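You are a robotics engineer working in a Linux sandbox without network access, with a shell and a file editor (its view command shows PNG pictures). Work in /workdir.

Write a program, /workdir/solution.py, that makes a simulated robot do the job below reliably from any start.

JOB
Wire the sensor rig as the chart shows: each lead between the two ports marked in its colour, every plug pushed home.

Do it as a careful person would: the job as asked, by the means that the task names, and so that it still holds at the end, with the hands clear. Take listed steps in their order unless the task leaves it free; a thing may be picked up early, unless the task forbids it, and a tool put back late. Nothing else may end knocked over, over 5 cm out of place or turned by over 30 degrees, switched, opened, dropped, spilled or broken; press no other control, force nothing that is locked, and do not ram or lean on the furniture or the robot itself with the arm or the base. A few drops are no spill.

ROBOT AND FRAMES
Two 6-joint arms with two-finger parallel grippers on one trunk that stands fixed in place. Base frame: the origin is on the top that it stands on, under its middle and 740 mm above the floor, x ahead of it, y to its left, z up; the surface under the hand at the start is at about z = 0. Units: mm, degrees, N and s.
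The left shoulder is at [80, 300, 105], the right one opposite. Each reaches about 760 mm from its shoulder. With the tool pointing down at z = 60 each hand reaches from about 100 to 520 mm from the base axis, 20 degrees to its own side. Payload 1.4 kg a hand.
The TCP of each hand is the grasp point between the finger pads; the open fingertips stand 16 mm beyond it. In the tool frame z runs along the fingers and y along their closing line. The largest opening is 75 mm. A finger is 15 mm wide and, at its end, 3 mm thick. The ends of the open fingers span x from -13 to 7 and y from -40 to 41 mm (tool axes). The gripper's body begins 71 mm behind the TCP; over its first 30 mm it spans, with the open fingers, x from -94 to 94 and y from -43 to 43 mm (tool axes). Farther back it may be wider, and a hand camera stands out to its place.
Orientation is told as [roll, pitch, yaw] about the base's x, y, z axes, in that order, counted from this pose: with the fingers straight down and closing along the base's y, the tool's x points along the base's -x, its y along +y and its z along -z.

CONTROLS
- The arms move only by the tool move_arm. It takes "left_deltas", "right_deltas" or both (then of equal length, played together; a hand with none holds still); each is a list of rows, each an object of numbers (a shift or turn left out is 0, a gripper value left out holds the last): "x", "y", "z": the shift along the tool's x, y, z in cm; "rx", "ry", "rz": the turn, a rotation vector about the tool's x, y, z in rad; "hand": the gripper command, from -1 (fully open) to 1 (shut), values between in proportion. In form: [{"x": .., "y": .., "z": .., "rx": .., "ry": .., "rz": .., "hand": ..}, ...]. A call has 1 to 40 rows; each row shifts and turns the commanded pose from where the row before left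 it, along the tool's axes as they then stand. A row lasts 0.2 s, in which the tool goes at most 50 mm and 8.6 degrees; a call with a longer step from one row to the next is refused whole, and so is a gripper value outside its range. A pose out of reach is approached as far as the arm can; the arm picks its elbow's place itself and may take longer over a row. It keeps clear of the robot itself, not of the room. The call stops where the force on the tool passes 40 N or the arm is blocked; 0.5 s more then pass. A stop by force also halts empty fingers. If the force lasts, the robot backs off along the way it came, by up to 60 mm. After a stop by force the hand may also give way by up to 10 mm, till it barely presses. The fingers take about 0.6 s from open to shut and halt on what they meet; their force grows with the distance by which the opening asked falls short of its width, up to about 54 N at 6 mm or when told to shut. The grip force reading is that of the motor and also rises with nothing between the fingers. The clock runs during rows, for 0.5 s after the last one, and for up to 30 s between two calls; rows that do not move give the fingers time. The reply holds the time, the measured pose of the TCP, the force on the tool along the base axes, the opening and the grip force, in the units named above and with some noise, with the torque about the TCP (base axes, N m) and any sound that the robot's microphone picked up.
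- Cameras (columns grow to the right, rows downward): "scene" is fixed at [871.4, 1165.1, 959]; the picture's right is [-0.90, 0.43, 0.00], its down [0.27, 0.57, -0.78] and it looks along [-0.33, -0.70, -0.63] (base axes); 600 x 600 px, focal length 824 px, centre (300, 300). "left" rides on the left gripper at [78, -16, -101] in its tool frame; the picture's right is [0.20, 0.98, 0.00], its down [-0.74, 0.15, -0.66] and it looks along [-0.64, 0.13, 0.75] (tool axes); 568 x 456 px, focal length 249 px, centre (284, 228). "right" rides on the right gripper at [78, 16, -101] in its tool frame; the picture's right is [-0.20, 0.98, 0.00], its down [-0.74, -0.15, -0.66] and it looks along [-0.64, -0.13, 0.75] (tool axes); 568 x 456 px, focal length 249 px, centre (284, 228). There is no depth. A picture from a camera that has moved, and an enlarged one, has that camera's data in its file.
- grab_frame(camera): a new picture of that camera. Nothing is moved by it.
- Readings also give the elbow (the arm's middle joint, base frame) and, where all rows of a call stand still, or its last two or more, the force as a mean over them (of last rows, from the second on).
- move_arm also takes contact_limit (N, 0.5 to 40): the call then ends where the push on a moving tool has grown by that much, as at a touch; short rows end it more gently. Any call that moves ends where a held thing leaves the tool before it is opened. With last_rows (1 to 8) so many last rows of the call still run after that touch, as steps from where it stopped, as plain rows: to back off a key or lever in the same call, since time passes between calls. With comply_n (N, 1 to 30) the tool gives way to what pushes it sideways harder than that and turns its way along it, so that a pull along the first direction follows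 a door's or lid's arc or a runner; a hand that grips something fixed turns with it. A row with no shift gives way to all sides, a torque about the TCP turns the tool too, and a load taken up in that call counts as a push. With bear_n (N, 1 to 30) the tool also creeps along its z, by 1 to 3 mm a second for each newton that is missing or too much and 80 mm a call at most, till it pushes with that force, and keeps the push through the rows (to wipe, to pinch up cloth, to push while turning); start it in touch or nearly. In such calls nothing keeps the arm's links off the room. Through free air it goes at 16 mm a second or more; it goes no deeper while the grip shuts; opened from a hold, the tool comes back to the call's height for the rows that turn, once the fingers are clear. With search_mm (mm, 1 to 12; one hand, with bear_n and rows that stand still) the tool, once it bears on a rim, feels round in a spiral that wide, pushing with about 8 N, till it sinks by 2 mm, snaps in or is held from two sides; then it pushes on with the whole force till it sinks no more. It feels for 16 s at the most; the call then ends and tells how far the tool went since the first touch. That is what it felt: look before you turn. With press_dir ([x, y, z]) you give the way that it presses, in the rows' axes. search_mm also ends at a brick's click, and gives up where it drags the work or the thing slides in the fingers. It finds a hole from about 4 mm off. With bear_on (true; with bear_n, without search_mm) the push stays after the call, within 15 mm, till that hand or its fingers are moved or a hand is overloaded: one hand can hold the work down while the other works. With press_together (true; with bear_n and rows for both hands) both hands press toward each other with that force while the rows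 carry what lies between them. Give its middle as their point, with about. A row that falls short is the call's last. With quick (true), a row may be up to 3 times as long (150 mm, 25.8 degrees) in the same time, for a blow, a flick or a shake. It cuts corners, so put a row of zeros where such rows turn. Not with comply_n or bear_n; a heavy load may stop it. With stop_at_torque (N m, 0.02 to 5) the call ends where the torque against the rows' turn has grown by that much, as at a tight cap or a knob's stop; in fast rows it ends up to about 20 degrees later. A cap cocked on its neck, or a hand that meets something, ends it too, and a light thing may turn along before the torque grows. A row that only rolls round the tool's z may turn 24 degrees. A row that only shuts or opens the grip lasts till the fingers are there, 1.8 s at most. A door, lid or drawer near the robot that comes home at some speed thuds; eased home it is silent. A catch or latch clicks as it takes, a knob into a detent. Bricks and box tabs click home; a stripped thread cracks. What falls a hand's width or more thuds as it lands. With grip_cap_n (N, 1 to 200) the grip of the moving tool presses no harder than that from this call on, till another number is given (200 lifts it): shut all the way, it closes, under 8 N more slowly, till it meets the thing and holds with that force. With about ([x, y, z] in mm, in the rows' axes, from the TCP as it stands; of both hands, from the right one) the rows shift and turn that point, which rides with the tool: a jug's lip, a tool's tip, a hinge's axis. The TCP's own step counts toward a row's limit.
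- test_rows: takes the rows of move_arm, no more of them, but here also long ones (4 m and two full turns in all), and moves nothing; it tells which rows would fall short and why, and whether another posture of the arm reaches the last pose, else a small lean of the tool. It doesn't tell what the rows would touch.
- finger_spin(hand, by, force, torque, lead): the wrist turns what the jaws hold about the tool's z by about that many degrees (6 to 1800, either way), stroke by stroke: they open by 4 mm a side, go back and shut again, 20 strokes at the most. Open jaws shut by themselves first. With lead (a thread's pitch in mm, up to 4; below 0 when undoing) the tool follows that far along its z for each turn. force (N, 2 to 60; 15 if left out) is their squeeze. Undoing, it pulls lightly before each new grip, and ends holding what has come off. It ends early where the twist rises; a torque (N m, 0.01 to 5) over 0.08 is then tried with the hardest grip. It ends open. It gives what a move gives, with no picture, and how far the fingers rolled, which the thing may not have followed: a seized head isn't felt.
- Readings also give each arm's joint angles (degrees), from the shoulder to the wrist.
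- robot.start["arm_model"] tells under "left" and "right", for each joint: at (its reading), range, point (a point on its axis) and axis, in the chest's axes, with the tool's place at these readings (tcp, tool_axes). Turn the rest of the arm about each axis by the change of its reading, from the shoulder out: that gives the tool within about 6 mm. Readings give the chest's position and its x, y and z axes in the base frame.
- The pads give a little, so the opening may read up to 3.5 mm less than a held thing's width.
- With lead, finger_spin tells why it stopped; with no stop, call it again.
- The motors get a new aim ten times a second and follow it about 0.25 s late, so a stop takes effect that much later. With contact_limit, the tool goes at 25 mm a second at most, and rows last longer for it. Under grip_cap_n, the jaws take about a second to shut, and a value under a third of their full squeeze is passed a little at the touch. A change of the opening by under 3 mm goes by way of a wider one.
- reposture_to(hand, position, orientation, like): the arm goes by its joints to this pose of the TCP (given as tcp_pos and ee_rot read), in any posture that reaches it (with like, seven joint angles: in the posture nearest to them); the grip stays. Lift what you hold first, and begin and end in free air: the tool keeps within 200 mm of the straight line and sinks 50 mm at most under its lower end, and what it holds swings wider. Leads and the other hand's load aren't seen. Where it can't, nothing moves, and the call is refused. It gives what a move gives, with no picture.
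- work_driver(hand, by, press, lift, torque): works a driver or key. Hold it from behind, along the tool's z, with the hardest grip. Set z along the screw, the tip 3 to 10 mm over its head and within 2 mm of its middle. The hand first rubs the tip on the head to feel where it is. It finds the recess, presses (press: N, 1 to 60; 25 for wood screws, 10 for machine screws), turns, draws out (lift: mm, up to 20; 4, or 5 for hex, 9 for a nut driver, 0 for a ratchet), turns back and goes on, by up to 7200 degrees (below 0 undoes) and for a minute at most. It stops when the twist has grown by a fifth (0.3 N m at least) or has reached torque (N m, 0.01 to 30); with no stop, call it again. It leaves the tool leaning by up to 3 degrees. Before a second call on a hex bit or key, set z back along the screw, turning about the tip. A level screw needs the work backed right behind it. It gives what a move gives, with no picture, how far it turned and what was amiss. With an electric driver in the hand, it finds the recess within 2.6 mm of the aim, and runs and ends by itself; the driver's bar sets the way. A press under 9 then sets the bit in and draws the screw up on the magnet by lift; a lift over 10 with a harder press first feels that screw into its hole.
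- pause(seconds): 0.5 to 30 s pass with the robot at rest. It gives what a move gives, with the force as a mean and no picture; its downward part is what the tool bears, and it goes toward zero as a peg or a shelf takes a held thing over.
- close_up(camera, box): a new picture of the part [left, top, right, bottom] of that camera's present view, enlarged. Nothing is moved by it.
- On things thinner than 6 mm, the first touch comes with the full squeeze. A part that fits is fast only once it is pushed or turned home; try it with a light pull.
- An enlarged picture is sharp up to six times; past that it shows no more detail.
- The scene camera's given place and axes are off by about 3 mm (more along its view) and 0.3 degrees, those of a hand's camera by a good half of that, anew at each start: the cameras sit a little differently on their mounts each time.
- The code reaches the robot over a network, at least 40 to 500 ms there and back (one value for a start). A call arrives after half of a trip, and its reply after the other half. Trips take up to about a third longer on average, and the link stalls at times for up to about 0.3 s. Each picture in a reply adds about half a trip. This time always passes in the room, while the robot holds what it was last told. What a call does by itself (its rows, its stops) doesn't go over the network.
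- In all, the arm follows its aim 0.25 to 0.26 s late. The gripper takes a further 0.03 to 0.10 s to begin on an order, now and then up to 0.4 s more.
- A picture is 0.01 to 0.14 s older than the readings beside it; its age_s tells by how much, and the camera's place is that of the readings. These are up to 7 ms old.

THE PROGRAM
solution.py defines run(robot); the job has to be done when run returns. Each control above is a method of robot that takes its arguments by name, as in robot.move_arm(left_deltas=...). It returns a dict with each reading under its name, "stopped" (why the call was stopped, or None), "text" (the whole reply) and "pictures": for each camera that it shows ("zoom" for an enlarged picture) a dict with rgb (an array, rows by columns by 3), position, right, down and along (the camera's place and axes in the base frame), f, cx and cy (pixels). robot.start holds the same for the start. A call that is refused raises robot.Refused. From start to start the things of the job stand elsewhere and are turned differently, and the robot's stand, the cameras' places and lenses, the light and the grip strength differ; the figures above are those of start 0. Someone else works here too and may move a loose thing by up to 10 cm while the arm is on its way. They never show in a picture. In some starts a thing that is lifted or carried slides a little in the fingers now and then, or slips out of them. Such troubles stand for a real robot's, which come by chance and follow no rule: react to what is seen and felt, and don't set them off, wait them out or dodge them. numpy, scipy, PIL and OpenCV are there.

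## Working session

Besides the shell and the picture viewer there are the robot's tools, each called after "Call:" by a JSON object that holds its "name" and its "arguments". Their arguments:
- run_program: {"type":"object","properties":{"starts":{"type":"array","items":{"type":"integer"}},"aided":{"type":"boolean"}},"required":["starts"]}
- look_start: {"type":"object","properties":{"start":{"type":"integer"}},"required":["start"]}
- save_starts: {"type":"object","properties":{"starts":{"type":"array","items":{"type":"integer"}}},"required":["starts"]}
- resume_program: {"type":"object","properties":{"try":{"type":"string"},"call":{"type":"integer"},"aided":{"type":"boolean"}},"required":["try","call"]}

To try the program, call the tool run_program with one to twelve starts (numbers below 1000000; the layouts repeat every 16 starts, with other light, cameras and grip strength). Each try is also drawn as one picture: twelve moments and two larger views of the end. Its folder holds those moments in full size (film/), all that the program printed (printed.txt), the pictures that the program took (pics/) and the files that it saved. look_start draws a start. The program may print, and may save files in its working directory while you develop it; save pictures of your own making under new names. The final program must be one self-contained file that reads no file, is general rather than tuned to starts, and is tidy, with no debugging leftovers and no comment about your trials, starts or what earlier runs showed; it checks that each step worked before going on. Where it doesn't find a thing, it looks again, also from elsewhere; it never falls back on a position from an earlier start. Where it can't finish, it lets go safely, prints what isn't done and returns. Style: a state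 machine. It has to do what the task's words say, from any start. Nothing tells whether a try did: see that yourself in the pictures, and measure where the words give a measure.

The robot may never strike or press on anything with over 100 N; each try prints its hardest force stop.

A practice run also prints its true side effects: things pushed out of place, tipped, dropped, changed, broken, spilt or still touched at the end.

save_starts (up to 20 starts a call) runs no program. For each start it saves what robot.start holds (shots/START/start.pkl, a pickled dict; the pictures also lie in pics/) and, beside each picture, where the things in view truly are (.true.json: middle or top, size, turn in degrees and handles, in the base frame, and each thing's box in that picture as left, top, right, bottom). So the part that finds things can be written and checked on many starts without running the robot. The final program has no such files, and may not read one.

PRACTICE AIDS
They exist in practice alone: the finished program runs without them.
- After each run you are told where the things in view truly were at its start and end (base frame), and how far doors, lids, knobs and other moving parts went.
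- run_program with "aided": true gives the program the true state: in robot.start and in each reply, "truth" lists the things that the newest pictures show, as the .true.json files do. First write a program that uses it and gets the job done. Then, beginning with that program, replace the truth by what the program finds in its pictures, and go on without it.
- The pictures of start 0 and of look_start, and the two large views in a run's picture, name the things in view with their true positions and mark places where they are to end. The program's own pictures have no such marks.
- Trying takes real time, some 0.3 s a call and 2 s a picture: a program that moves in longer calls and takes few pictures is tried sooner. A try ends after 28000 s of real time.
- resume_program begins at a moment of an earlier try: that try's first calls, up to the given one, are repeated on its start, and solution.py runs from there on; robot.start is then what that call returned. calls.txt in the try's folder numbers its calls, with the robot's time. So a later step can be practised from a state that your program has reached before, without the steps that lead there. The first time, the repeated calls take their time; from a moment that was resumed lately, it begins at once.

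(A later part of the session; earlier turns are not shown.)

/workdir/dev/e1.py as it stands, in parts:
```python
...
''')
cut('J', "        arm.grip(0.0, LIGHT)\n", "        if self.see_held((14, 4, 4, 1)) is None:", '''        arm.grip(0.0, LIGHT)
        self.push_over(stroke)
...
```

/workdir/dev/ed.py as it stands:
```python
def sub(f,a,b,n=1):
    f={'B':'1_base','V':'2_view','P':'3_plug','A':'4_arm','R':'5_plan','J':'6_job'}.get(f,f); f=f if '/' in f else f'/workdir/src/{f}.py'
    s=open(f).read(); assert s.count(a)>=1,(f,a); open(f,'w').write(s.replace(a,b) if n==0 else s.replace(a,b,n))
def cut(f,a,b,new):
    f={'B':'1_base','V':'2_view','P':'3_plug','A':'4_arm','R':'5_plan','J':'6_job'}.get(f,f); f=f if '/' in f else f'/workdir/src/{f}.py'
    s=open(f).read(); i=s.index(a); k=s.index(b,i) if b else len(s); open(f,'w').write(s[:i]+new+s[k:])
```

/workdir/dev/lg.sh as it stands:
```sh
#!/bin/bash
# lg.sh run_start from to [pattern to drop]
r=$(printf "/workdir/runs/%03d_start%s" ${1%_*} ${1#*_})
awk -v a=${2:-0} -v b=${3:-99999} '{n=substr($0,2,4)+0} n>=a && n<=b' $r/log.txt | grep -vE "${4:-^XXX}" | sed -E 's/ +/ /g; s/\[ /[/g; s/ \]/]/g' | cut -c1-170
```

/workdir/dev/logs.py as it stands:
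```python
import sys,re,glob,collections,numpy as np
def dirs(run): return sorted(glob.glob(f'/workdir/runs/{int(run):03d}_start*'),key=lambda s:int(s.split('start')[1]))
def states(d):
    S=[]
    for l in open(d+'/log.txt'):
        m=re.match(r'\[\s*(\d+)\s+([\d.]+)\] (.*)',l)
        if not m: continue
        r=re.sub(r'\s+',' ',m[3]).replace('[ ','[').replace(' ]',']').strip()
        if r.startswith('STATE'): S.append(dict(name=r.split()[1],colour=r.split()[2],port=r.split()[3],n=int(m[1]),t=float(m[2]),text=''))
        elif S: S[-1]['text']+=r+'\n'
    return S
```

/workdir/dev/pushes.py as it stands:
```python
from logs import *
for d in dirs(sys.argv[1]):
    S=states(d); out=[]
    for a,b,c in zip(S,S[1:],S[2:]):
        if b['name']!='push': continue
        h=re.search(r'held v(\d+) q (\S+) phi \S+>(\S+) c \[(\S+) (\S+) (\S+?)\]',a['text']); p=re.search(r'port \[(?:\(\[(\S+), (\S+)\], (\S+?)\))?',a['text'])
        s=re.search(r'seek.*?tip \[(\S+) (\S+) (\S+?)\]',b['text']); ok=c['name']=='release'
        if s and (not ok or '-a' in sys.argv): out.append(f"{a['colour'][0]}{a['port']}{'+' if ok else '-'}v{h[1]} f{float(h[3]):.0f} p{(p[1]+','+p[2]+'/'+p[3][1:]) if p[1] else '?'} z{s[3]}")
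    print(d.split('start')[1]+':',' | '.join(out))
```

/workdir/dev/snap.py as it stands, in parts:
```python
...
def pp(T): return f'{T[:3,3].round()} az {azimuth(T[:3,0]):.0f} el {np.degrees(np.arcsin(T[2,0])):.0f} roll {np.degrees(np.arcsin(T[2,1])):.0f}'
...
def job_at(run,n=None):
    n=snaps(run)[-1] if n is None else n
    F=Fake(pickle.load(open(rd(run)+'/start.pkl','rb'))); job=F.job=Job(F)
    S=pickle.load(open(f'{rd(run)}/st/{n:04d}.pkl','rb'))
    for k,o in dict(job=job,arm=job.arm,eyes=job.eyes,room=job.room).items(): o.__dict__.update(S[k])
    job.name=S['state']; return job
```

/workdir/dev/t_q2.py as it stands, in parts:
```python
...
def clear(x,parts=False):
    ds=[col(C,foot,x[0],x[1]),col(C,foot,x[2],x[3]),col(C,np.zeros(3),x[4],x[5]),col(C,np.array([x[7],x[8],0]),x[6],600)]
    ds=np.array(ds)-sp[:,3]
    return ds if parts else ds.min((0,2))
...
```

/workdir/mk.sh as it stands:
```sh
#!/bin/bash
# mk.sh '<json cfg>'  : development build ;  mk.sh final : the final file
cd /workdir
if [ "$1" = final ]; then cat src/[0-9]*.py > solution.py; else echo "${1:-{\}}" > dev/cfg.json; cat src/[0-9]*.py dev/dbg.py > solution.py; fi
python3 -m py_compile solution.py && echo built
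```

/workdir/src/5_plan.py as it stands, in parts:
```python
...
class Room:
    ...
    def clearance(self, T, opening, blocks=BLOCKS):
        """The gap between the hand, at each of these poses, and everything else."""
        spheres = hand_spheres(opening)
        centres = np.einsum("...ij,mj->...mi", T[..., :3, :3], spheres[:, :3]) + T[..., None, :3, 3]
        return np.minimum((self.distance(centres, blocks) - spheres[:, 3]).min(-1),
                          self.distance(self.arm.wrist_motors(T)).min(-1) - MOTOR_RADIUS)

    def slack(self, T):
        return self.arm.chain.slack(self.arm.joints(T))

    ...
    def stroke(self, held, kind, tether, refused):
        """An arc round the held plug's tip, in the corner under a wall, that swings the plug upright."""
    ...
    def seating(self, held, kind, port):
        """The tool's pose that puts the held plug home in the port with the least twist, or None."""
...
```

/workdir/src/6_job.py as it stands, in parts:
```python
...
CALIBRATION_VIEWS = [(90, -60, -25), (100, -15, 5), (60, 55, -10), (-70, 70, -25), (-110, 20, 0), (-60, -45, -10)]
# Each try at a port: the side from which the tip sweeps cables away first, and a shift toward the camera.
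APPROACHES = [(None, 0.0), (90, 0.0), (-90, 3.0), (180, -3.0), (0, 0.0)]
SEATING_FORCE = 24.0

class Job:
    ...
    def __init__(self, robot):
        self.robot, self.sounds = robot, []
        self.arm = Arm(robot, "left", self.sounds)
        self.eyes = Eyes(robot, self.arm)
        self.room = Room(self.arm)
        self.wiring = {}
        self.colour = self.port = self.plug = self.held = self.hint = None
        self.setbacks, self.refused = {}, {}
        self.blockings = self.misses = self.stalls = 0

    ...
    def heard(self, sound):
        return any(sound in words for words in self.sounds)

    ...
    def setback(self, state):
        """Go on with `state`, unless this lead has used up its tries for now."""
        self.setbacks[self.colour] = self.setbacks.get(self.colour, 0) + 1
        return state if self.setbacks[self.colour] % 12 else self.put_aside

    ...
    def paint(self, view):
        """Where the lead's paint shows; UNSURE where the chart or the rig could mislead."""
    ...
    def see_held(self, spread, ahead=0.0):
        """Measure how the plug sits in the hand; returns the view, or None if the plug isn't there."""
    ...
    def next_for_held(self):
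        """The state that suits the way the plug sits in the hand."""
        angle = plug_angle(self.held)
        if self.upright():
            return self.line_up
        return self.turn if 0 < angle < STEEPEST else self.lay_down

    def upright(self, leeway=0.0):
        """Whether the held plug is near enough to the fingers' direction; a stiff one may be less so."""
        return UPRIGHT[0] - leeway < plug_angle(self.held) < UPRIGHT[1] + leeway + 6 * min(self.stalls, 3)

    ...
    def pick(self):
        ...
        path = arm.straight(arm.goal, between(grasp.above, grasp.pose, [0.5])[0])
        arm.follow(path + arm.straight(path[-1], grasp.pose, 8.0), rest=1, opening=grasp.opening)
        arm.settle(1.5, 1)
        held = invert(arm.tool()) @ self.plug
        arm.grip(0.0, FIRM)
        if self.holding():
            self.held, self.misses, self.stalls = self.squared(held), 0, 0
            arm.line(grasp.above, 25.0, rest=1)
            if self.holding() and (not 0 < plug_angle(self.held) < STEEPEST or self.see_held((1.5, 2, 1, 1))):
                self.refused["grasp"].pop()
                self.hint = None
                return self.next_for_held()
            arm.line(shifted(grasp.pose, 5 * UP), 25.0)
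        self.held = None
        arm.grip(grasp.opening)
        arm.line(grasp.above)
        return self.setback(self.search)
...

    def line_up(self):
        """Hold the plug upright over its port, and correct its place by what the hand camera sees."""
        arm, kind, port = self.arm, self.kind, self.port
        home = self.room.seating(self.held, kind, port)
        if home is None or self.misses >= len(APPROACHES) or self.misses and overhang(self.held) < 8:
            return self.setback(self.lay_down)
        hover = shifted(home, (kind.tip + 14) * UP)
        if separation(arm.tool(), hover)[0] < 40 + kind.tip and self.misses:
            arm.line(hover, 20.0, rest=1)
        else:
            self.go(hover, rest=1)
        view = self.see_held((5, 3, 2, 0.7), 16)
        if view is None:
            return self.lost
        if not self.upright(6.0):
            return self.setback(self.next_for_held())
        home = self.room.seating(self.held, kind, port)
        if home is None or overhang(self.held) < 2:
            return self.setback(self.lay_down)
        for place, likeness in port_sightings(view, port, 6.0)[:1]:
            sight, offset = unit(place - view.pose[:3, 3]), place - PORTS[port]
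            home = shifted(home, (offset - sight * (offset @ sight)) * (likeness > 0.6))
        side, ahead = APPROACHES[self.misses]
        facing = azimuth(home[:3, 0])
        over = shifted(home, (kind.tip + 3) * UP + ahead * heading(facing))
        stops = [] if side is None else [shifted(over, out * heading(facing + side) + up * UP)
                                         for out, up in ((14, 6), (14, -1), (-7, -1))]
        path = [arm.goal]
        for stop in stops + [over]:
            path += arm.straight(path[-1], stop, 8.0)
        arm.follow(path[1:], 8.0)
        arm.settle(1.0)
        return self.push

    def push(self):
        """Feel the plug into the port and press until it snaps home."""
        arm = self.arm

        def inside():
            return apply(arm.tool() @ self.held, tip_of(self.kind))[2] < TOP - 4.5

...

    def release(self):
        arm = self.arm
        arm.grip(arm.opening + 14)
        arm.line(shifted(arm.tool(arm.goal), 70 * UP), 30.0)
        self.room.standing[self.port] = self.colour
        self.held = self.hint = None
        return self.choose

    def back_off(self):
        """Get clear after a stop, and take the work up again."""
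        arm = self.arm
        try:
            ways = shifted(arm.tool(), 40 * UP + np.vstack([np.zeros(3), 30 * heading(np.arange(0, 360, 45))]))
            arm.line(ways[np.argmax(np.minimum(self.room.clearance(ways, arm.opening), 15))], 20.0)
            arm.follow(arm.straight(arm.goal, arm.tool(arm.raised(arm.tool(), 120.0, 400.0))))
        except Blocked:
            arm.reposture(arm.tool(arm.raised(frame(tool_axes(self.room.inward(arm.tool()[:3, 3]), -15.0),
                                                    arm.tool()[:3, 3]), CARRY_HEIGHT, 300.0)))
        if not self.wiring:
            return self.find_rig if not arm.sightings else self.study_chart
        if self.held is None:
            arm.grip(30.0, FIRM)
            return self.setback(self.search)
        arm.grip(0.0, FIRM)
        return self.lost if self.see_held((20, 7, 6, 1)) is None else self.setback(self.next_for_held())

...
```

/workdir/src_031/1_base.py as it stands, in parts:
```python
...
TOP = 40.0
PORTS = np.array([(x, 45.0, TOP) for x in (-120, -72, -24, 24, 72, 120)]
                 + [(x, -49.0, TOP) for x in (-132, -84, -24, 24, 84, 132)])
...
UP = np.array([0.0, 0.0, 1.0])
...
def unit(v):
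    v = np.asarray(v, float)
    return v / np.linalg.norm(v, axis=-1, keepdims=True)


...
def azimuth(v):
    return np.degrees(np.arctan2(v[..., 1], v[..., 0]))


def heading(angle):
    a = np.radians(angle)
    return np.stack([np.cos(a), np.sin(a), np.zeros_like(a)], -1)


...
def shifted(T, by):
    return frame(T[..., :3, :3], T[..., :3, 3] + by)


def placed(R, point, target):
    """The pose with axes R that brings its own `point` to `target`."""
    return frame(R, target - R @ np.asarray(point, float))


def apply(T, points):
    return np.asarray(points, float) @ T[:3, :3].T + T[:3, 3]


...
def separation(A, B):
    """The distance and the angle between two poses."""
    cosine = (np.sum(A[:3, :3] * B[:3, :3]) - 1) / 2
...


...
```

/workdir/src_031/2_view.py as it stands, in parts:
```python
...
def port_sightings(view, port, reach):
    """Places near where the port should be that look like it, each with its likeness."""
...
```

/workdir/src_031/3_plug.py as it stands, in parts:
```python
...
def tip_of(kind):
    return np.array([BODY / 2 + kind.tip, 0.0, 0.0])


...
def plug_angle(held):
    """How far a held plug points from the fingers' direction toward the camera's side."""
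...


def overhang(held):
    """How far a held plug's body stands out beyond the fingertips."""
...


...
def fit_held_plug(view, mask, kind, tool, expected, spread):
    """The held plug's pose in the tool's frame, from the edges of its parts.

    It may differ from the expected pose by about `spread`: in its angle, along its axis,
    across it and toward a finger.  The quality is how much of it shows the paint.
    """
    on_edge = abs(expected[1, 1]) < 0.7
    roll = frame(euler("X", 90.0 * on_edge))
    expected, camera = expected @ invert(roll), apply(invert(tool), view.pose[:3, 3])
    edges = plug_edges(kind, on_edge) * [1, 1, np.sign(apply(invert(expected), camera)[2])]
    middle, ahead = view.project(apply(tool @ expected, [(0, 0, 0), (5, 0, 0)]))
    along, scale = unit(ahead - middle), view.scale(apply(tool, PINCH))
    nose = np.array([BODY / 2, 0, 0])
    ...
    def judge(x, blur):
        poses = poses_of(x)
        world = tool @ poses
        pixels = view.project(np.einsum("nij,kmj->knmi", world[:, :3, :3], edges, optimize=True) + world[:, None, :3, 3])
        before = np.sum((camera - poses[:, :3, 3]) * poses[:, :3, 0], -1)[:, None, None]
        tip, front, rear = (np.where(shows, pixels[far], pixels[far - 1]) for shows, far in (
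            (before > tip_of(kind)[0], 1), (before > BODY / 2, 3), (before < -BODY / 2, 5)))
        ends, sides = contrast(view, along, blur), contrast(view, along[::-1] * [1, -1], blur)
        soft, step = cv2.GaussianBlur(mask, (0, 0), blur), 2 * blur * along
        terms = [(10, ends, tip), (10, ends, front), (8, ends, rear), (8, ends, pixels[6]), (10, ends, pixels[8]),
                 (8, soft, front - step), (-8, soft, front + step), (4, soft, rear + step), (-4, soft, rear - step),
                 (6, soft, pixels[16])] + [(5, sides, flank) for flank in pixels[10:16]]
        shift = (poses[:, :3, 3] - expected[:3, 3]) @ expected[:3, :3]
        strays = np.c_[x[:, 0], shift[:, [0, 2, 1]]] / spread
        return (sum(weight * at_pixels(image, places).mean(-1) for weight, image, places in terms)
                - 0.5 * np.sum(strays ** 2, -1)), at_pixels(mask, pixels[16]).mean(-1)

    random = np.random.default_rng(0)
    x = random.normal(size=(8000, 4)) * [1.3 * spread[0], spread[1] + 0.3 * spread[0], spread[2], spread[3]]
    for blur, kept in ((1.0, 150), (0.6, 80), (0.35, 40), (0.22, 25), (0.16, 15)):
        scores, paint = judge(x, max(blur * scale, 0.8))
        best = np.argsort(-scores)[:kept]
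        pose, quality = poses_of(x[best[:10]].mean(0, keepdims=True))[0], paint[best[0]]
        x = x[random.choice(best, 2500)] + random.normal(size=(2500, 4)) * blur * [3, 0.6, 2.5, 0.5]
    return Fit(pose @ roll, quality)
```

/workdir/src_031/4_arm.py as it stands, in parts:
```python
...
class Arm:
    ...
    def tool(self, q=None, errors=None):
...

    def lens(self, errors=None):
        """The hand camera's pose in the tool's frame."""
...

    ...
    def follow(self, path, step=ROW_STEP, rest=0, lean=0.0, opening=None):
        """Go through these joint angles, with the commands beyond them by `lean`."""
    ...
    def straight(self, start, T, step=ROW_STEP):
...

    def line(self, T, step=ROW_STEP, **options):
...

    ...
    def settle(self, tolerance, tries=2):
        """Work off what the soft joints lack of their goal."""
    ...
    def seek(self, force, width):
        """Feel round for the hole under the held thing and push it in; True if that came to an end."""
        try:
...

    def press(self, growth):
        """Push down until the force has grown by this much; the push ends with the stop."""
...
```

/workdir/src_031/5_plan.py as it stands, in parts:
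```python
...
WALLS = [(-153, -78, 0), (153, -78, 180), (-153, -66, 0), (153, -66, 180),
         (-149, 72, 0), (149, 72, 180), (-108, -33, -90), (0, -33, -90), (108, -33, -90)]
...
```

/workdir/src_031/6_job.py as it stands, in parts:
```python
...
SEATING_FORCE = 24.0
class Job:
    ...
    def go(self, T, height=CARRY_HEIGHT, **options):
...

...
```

```bash
cd /workdir/dev; python3 pushes.py 31 | tr '|' '\n' | grep -E " g[49]-" | head -30; ./lg.sh 31_0 86 135 'learn|ports|spots' | cut -c1-150
```

```text
1: g9-v439 f14 p-0.8,-0.5/.81 z-17.8 
 g9-v478 f11 p-0.4,-0.3/.83 z-17.7 
5: g4-v197 f20 p-0.5,1.0/.9 z-1.8 
 g4-v205 f15 p-1.0,1.0/.88 z0.1 
[86 167.5] held v86 q 1.00 phi 75>74.7 c [1.6 0.5 13.2] tip [25.7 0.5 19.8] o 10.30 (0.7s) T dz 0.4 dxy [-3. -0.] tilt 87.4/89
[86 167.5] STATE turn red 8
[86 167.5] stroke ((-153, -66, 0), 14.0, 31, '[-183.7 -65.5 41.] az 0 el -19 roll 0') (0.2s)
[87 174.0] move [-248.7 -65.6 70.2] az -0 el -19 roll 0 err [3. 1.2 -5.5] 0.6deg o 10.30 tip [-227.5 -65.1 37.9]
[88 175.8] move [-183.7 -65.6 41.] az -0 el -19 roll 0 err [0.8 -1.4 -5.2] 0.4deg o 10.30 tip [-164.8 -67.5 8.9]
[89 176.9] move [-183.7 -65.6 41.] az -0 el -19 roll 0 err [0.6 -0.8 -2.3] 0.5deg o 10.30 tip [-164.9 -66.9 11.8]
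[90 179.1] grip 0.00 1.00 -> 11.20
[91 183.1] move [-152.9 -65.6 54.2] az -0 el -19 roll 0 err [-9.7 0.4 -0.2] 2.0deg LEAN o 11.20 tip [-145.4 -65.4 26.5]
[92 185.2] move [-152.9 -65.6 54.2] az -0 el -19 roll 0 err [-4.4 0.1 0.5] 1.1deg LEAN o 11.30 tip [-139.7 -65.9 27.5]
[93 186.7] move [-152.9 -65.6 54.2] az -0 el -19 roll 0 err [-0.2 -0.1 0.6] 0.3deg LEAN o 11.00 tip [-135.1 -66.2 27.8]
[94 188.0] move [-152.9 -65.6 54.2] az -0 el -19 roll 0 err [0. -0.1 0.6] 0.4deg LEAN o 11.00 tip [-134.8 -66.2 27.8]
[94 188.0] over 32 lever 31 gap 4.80 el -18.70
[95 189.6] grip 0.00 60.00 -> 9.80
[96 192.1] move [-248.7 -65.6 80.2] az -0 el -19 roll 0 err [1.4 0.9 1.2] 0.4deg o 9.80 tip [-247.6 -65.4 41.6]
[97 192.1] held v97 q 1.00 phi 32>40.2 c [-3.9 0.9 16.] tip [12.3 0.9 35.1] o 9.80 (0.6s) T dz 0.3 dxy [-0. -2.] tilt 21.6/29
[97 192.1] STATE turn red 8
[97 192.1] stroke ((-153, -66, 0), 14.0, 29, '[-178. -65.1 49.1] az 0 el 0 roll 0') (0.2s)
[98 195.1] move [-207.9 -65.2 62.6] az -0 el 0 roll 0 err [0.4 1.5 1.5] 0.1deg o 9.80 tip [-195.3 -64.5 28.9]
[99 196.5] move [-177.9 -65.2 49.1] az -0 el 0 roll 0 err [-0.6 -0.5 -2.6] 0.3deg o 9.80 tip [-166.2 -66.7 11.5]
[100 197.5] move [-177.9 -65.2 49.1] az -0 el 0 roll 0 err [0.1 -0.4 -1.8] 0.4deg o 9.80 tip [-165.5 -66.6 12.3]
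[101 199.9] grip 0.00 1.00 -> 10.90
[102 202.8] move [-153.8 -65.2 55.6] az -0 el 0 roll 0 err [-6.6 -0.2 -1.4] 1.3deg LEAN o 11.00 tip [-148.9 -66.3 18.8]
[103 204.8] STOPPED row 4: the held thing left the tool
[103 204.8] STATE back_off red 8
[104 206.3] move [-162.2 -66.7 94.9] az 0 el -2 roll 1 err [3. -0.9 -1.4] 0.9deg o 0.00 tip [-147.5 -69.1 58.1]
[105 207.3] move [-159.1 -67.7 120.] az 0 el -1 roll 1 err [3.2 -1.1 1.5] 0.6deg o 0.00 tip [-143.8 -70.3 86.3]
[106 208.4] grip 0.00 60.00 -> 0.00
[106 208.4] STATE lost red 8
[107 209.7] grip 30.00 60.00 -> 29.90
[107 209.7] STATE search red 8
[108 212.9] move [-148.2 -75. 136.3] az -37 el -5 roll 0 err [2.8 0.2 0.4] 1.2deg o 29.90 
[110 212.9] loose v110 q 0.17 [-148.5 0.9 13.9] az -123 el 0 roll 0 (0.5s) T dz 7.9 dxy [69. 35.] tilt 90.2/90
[111 212.9] loose v111 q 0.92 [-217.7 -35.6 5.6] az -118 el -0 roll 0 (0.2s) T dz -0.4 dxy [-0. -2.] tilt 89.8/90
[111 212.9] grasp ('[-216.3 -33. 14.6] az -118 el 5 roll 0', 28.0, 0, True) (0.2s)
[111 212.9] STATE pick red 8
[111 212.9] grasp ('[-216.3 -33. 14.6] az -118 el 5 roll 0', 28.0, 0, True) (0.2s)
[112 220.5] move [-216.4 -33. 49.6] az -118 el 5 roll -0 err [6.3 1. 1.] 1.1deg o 27.80 
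[113 220.5] loose v113 q 0.97 [-219.6 -36.2 5.6] az -118 el -2 roll 0 (0.1s) T dz -0.4 dxy [-2. -3.] tilt 87.7/90
[113 220.5] grasp ('[-218.4 -33.8 14.7] az -118 el 3 roll 0', 28.0, 6, True) (0.1s)
[114 223.2] move [-218.4 -33.9 14.7] az -118 el 3 roll -0 err [6.2 1.9 3.5] 0.8deg o 27.80 
[115 224.3] move [-218.4 -33.9 14.7] az -118 el 3 roll -0 err [5.1 0.9 2.6] 1.0deg o 27.70 
[116 225.6] grip 0.00 60.00 -> 10.60
[117 227.1] move [-218.4 -33.9 49.7] az -118 el 3 roll -0 err [2.7 0.6 -4.1] 1.0deg o 10.60 tip [-229.9 -60.6 32.9]
[118 227.1] held v118 q 1.00 phi 86>87.1 c [5.5 0.5 12.7] tip [30.4 0.5 13.9] o 10.60 (0.7s) T dz 0.4 dxy [-3. -3.] tilt 89.1/91
[118 227.1] STATE turn red 8
[118 227.1] stroke ((-153, -66, 0), 14.0, 35, '[-184.6 -65.5 41.7] az 0 el -31 roll 0') (0.2s)
[119 232.7] move [-249.6 -65.5 70.9] az -0 el -31 roll 0 err [2.9 1.1 -6.6] 1.7deg o 10.60 tip [-227. -65.2 37.2]
[120 234.5] move [-184.6 -65.5 41.6] az -0 el -31 roll 0 err [2.6 -1.1 -4.6] 1.6deg o 10.60 tip [-162.4 -67.2 10.]
[121 235.6] move [-184.6 -65.5 41.6] az -0 el -31 roll 0 err [1.6 -0.1 -2.4] 1.6deg o 10.60 tip [-163.3 -66.2 12.1]
[122 236.6] move [-184.6 -65.5 41.6] az -0 el -31 roll 0 err [-0. 0.6 0.8] 1.5deg o 10.60 tip [-165. -65.4 15.2]
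[123 239.2] grip 0.00 1.00 -> 11.30
[124 243.0] move [-151.3 -65.5 56.5] az -0 el -31 roll 0 err [-9.4 -0.1 3.3] 0.5deg LEAN o 11.30 tip [-141.8 -65.9 32.]
[125 244.8] STOPPED row 4: the held thing left the tool
[125 244.8] STATE back_off red 8
[126 246.3] move [-148.6 -65.9 98.9] az -1 el -29 roll 0 err [3.5 -0.8 -3.8] 1.1deg o 0.10 tip [-124.8 -67.9 68.5]
[127 247.5] move [-145.1 -66.8 120.] az -1 el -28 roll 1 err [3.2 -2.4 -3.5] 1.5deg o 0.10 tip [-121. -70.8 90.3]
[128 248.5] grip 0.00 60.00 -> 0.10
[128 248.5] STATE lost red 8
[129 249.8] grip 30.00 60.00 -> 29.90
[129 249.8] STATE search red 8
[130 252.9] move [-134.1 -74.9 136.3] az -39 el -5 roll 0 err [1.7 -0.7 -2.6] 1.3deg o 29.90 
[132 252.9] loose v132 q 0.79 [-214.2 -17.6 5.6] az -127 el -1 roll 0 (0.1s) T dz -1.4 dxy [-2. -2.] tilt 89.1/86
[132 252.9] grasp ('[-212.5 -15.4 14.7] az -127 el 4 roll 0', 28.0, 0, True) (0.2s)
[132 252.9] STATE pick red 8
[132 252.9] grasp ('[-212.5 -15.4 14.7] az -127 el 4 roll 0', 28.0, 0, True) (0.2s)
[133 259.5] move [-212.5 -15.4 49.7] az -127 el 4 roll -0 err [5.8 0.5 -1.9] 0.9deg o 27.80 
[134 259.5] loose v134 q 0.88 [-214.6 -17.1 6.2] az -129 el -3 roll 0 (0.2s) T dz -0.8 dxy [-3. -2.] tilt 87.2/86
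[134 259.5] grasp ('[-213. -15.1 15.4] az -129 el 2 roll 0', 28.0, 8, True) (0.2s)
[135 262.4] move [-213.1 -15.1 15.4] az -129 el 2 roll -0 err [6.6 -0.6 7.3] 1.3deg o 27.90 
```

```bash
cd /workdir/dev; cat > e2.py <<'EOF'
from ed import *
sub('P', '''    It may differ from the expected pose by about `spread`: in its angle, along its axis,
    across it and toward a finger.  The quality is how much of it shows the paint.''',
'''    It may differ from the expected pose by about `spread`: in its angle, and with its tip across
    the line of sight, along it and toward a finger.  The quality is how much of it shows the paint.''')
sub('P', '''        shift = (poses[:, :3, 3] - expected[:3, 3]) @ expected[:3, :3]
        strays = np.c_[x[:, 0], shift[:, [0, 2, 1]]] / spread
''', '''        strays = np.c_[x[:, 0], ((poses - expected) @ [*tip_of(kind), 1])[:, :3] @ moves.T] / spread
''')
sub('P', '''[1.3 * spread[0], spread[1] + 0.3 * spread[0], spread[2], spread[3]]''',
 '''(1.2 * spread + np.array([0, 1, 1, 0]) * spread[0] * kind.tip / 90)''')
sub('J', 'self.see_held((1.5, 2, 1, 1))', 'self.see_held((1.5, 1.5, 1.5, 1))')
sub('J', 'self.see_held((14, 4, 4, 1))', 'self.see_held((12, 3.5, 2.5, 1))')
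sub('J', 'self.see_held((20, 7, 6, 1))', 'self.see_held((20, 10, 6, 1))')
cut('J', "    def line_up(self):", "    def release(self):", '''    def line_up(self):
        """Hold the plug upright over its port, and correct its place by what the hand camera sees."""
        arm, kind, port = self.arm, self.kind, self.port
        home = self.room.seating(self.held, kind, port)
        if home is None or self.misses >= len(SWEEPS) or self.misses and overhang(self.held) < 6:
            return self.setback(self.lay_down)
        hover = shifted(home, (kind.tip + 16) * UP)
        if separation(arm.tool(), hover)[0] < 40 + kind.tip and self.misses:
            arm.line(hover, 20.0, rest=1)
        else:
            self.go(hover, rest=1)
        view = self.see_held((5, 3, 0.8 if self.misses else 1.5, 0.7), 16)
        if view is None:
            return self.lost
        if not self.upright(6.0):
            return self.setback(self.next_for_held())
        if self.room.seating(self.held, kind, port) is None or overhang(self.held) < 2:
            return self.setback(self.lay_down)
        self.sight = view.pose[:3, 3]
        self.mouth = None
        for place, likeness in port_sightings(view, port, 6.0)[:1]:
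            sight, offset = unit(place - view.pose[:3, 3]), place - PORTS[port]
            self.mouth = PORTS[port] + offset - sight * (offset @ sight) if likeness > 0.6 else None
        return self.touch

    def tip(self):
        return apply(self.arm.tool() @ self.held, tip_of(self.kind))

    def touch(self):
        """Dip the tip to the port.  Where it meets the top, that tells how far from the camera it is."""
        arm, tip = self.arm, tip_of(self.kind)
        sight = unit(apply(self.held, tip) - arm.lens()[:3, 3])
        mouth = PORTS[self.port] if self.mouth is None else self.mouth
        axes = self.room.seating(self.held, self.kind, self.port)[:3, :3]

        def dip(*stops):
            path = [arm.goal]
            for stop in stops:
                path += arm.straight(path[-1], placed(axes, apply(self.held, tip), mouth + stop), 8.0)
            arm.follow(path[1:], 8.0)

        if SWEEPS[self.misses] is None:
            dip(7 * UP)
        else:
            side = heading(azimuth(axes[:, 0]) + SWEEPS[self.misses])
            dip(14 * side + 9 * UP, 14 * side + 2 * UP, -7 * side + 2 * UP, 5 * UP)
        arm.settle(1.0)
        arm.line(shifted(arm.tool(arm.goal), (TOP - 6 - self.tip()[2]) * UP), 5.0, rest=1)
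        height = self.tip()[2] - TOP + PRESSED_IN
        if height > -2.5:
            height = min(height, 7.0 if self.mouth is not None else 2.0)
            self.held = shifted(self.held, sight * height / -(axes @ sight)[2])
            if np.linalg.norm((self.tip() - mouth)[:2]) > 1.2:
                dip(2.5 * UP)
                arm.settle(0.8)
        return self.push

    def push(self):
        """Feel the plug into the port and press until it snaps home."""
        arm = self.arm
        self.sounds.clear()
        for _ in range(2):
            if not arm.seek(SEATING_FORCE, 5.0):
                arm.press(12.0 if self.tip()[2] < TOP - 4.5 and not self.heard("snap") else 1.0)
            if self.tip()[2] > TOP - 4.5 or self.heard("snap"):
                break
            arm.press(SEATING_FORCE + 4)
            if self.heard("snap"):
                break
        if self.heard("snap") and not self.heard("pop"):
            return self.release
        self.misses += 1
        arm.line(shifted(arm.tool(), (self.kind.tip + 10) * UP), 15.0)
        return self.line_up

''')
sub('J', '''        self.sight = view.pose[:3, 3]
''', '')
cut('J', "# Each try at a port:", "SEATING_FORCE =", '''# For each try at a port, the side from which the tip first sweeps cables away.
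SWEEPS = [None, 90, -90, 180, 0]
# How far the readings take a tip that rests on the rig's top to be under it.
PRESSED_IN = 0.8
''')
sub('J', "self.plug = self.held = self.hint = None", "self.plug = self.held = self.hint = self.mouth = None")
EOF
python3 e2.py; cd ..; ./mk.sh '{"plugs":4,"time":560,"film":false,"order":["red","blue","yellow","green","orange","purple"],"by":{"1":{"set":{"LIGHT":4.0}},"3":{"set":{"LIGHT":4.0}},"5":{"set":{"LIGHT":4.0}},"7":{"set":{"LIGHT":4.0}},"8":{"order":["yellow","purple","blue","red","green","orange"]},"9":{"order":["purple","orange","blue","red","green","yellow"]},"10":{"order":["orange","yellow","blue","red","green","purple"]},"11":{"order":["blue","yellow","orange","red","green","purple"]}}}'; cd dev; cat > t1.py <<'EOF'
from snap import *
job=job_at('31_0',86); s=job.room.stroke(job.held,job.kind,job.tether,[])
print(WALLS[s.site]); 
for p in s.poses: print(pp(p), job.room.slack(p).round(), job.room.clearance(p,11.).round(1))
print(plug_angle(s.held), s.held[:3,3], apply(s.poses[-1]@s.held,tip_of(job.kind)), apply(s.poses[0]@job.held,tip_of(job.kind)))
EOF
python3 t1.py
```

```text
built
(-153, -78, 0)
[-182.  -78.   42.] az 0 el -19 roll 0 42.0 18.1
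[-169.  -78.   42.] az 0 el -19 roll 0 42.0 7.4
[-164.  -78.   45.] az 0 el -19 roll 0 42.0 5.4
[-164.  -78.   46.] az 0 el -9 roll 0 31.0 4.5
[-164.  -78.   46.] az 0 el 1 roll 0 19.0 3.7
[-165.  -78.   45.] az 0 el 9 roll 0 9.0 2.6
10.000000000000005 [-0.98  0.   12.95] [-155.55  -78.      8.88] [-163.51  -78.     15.24]
```

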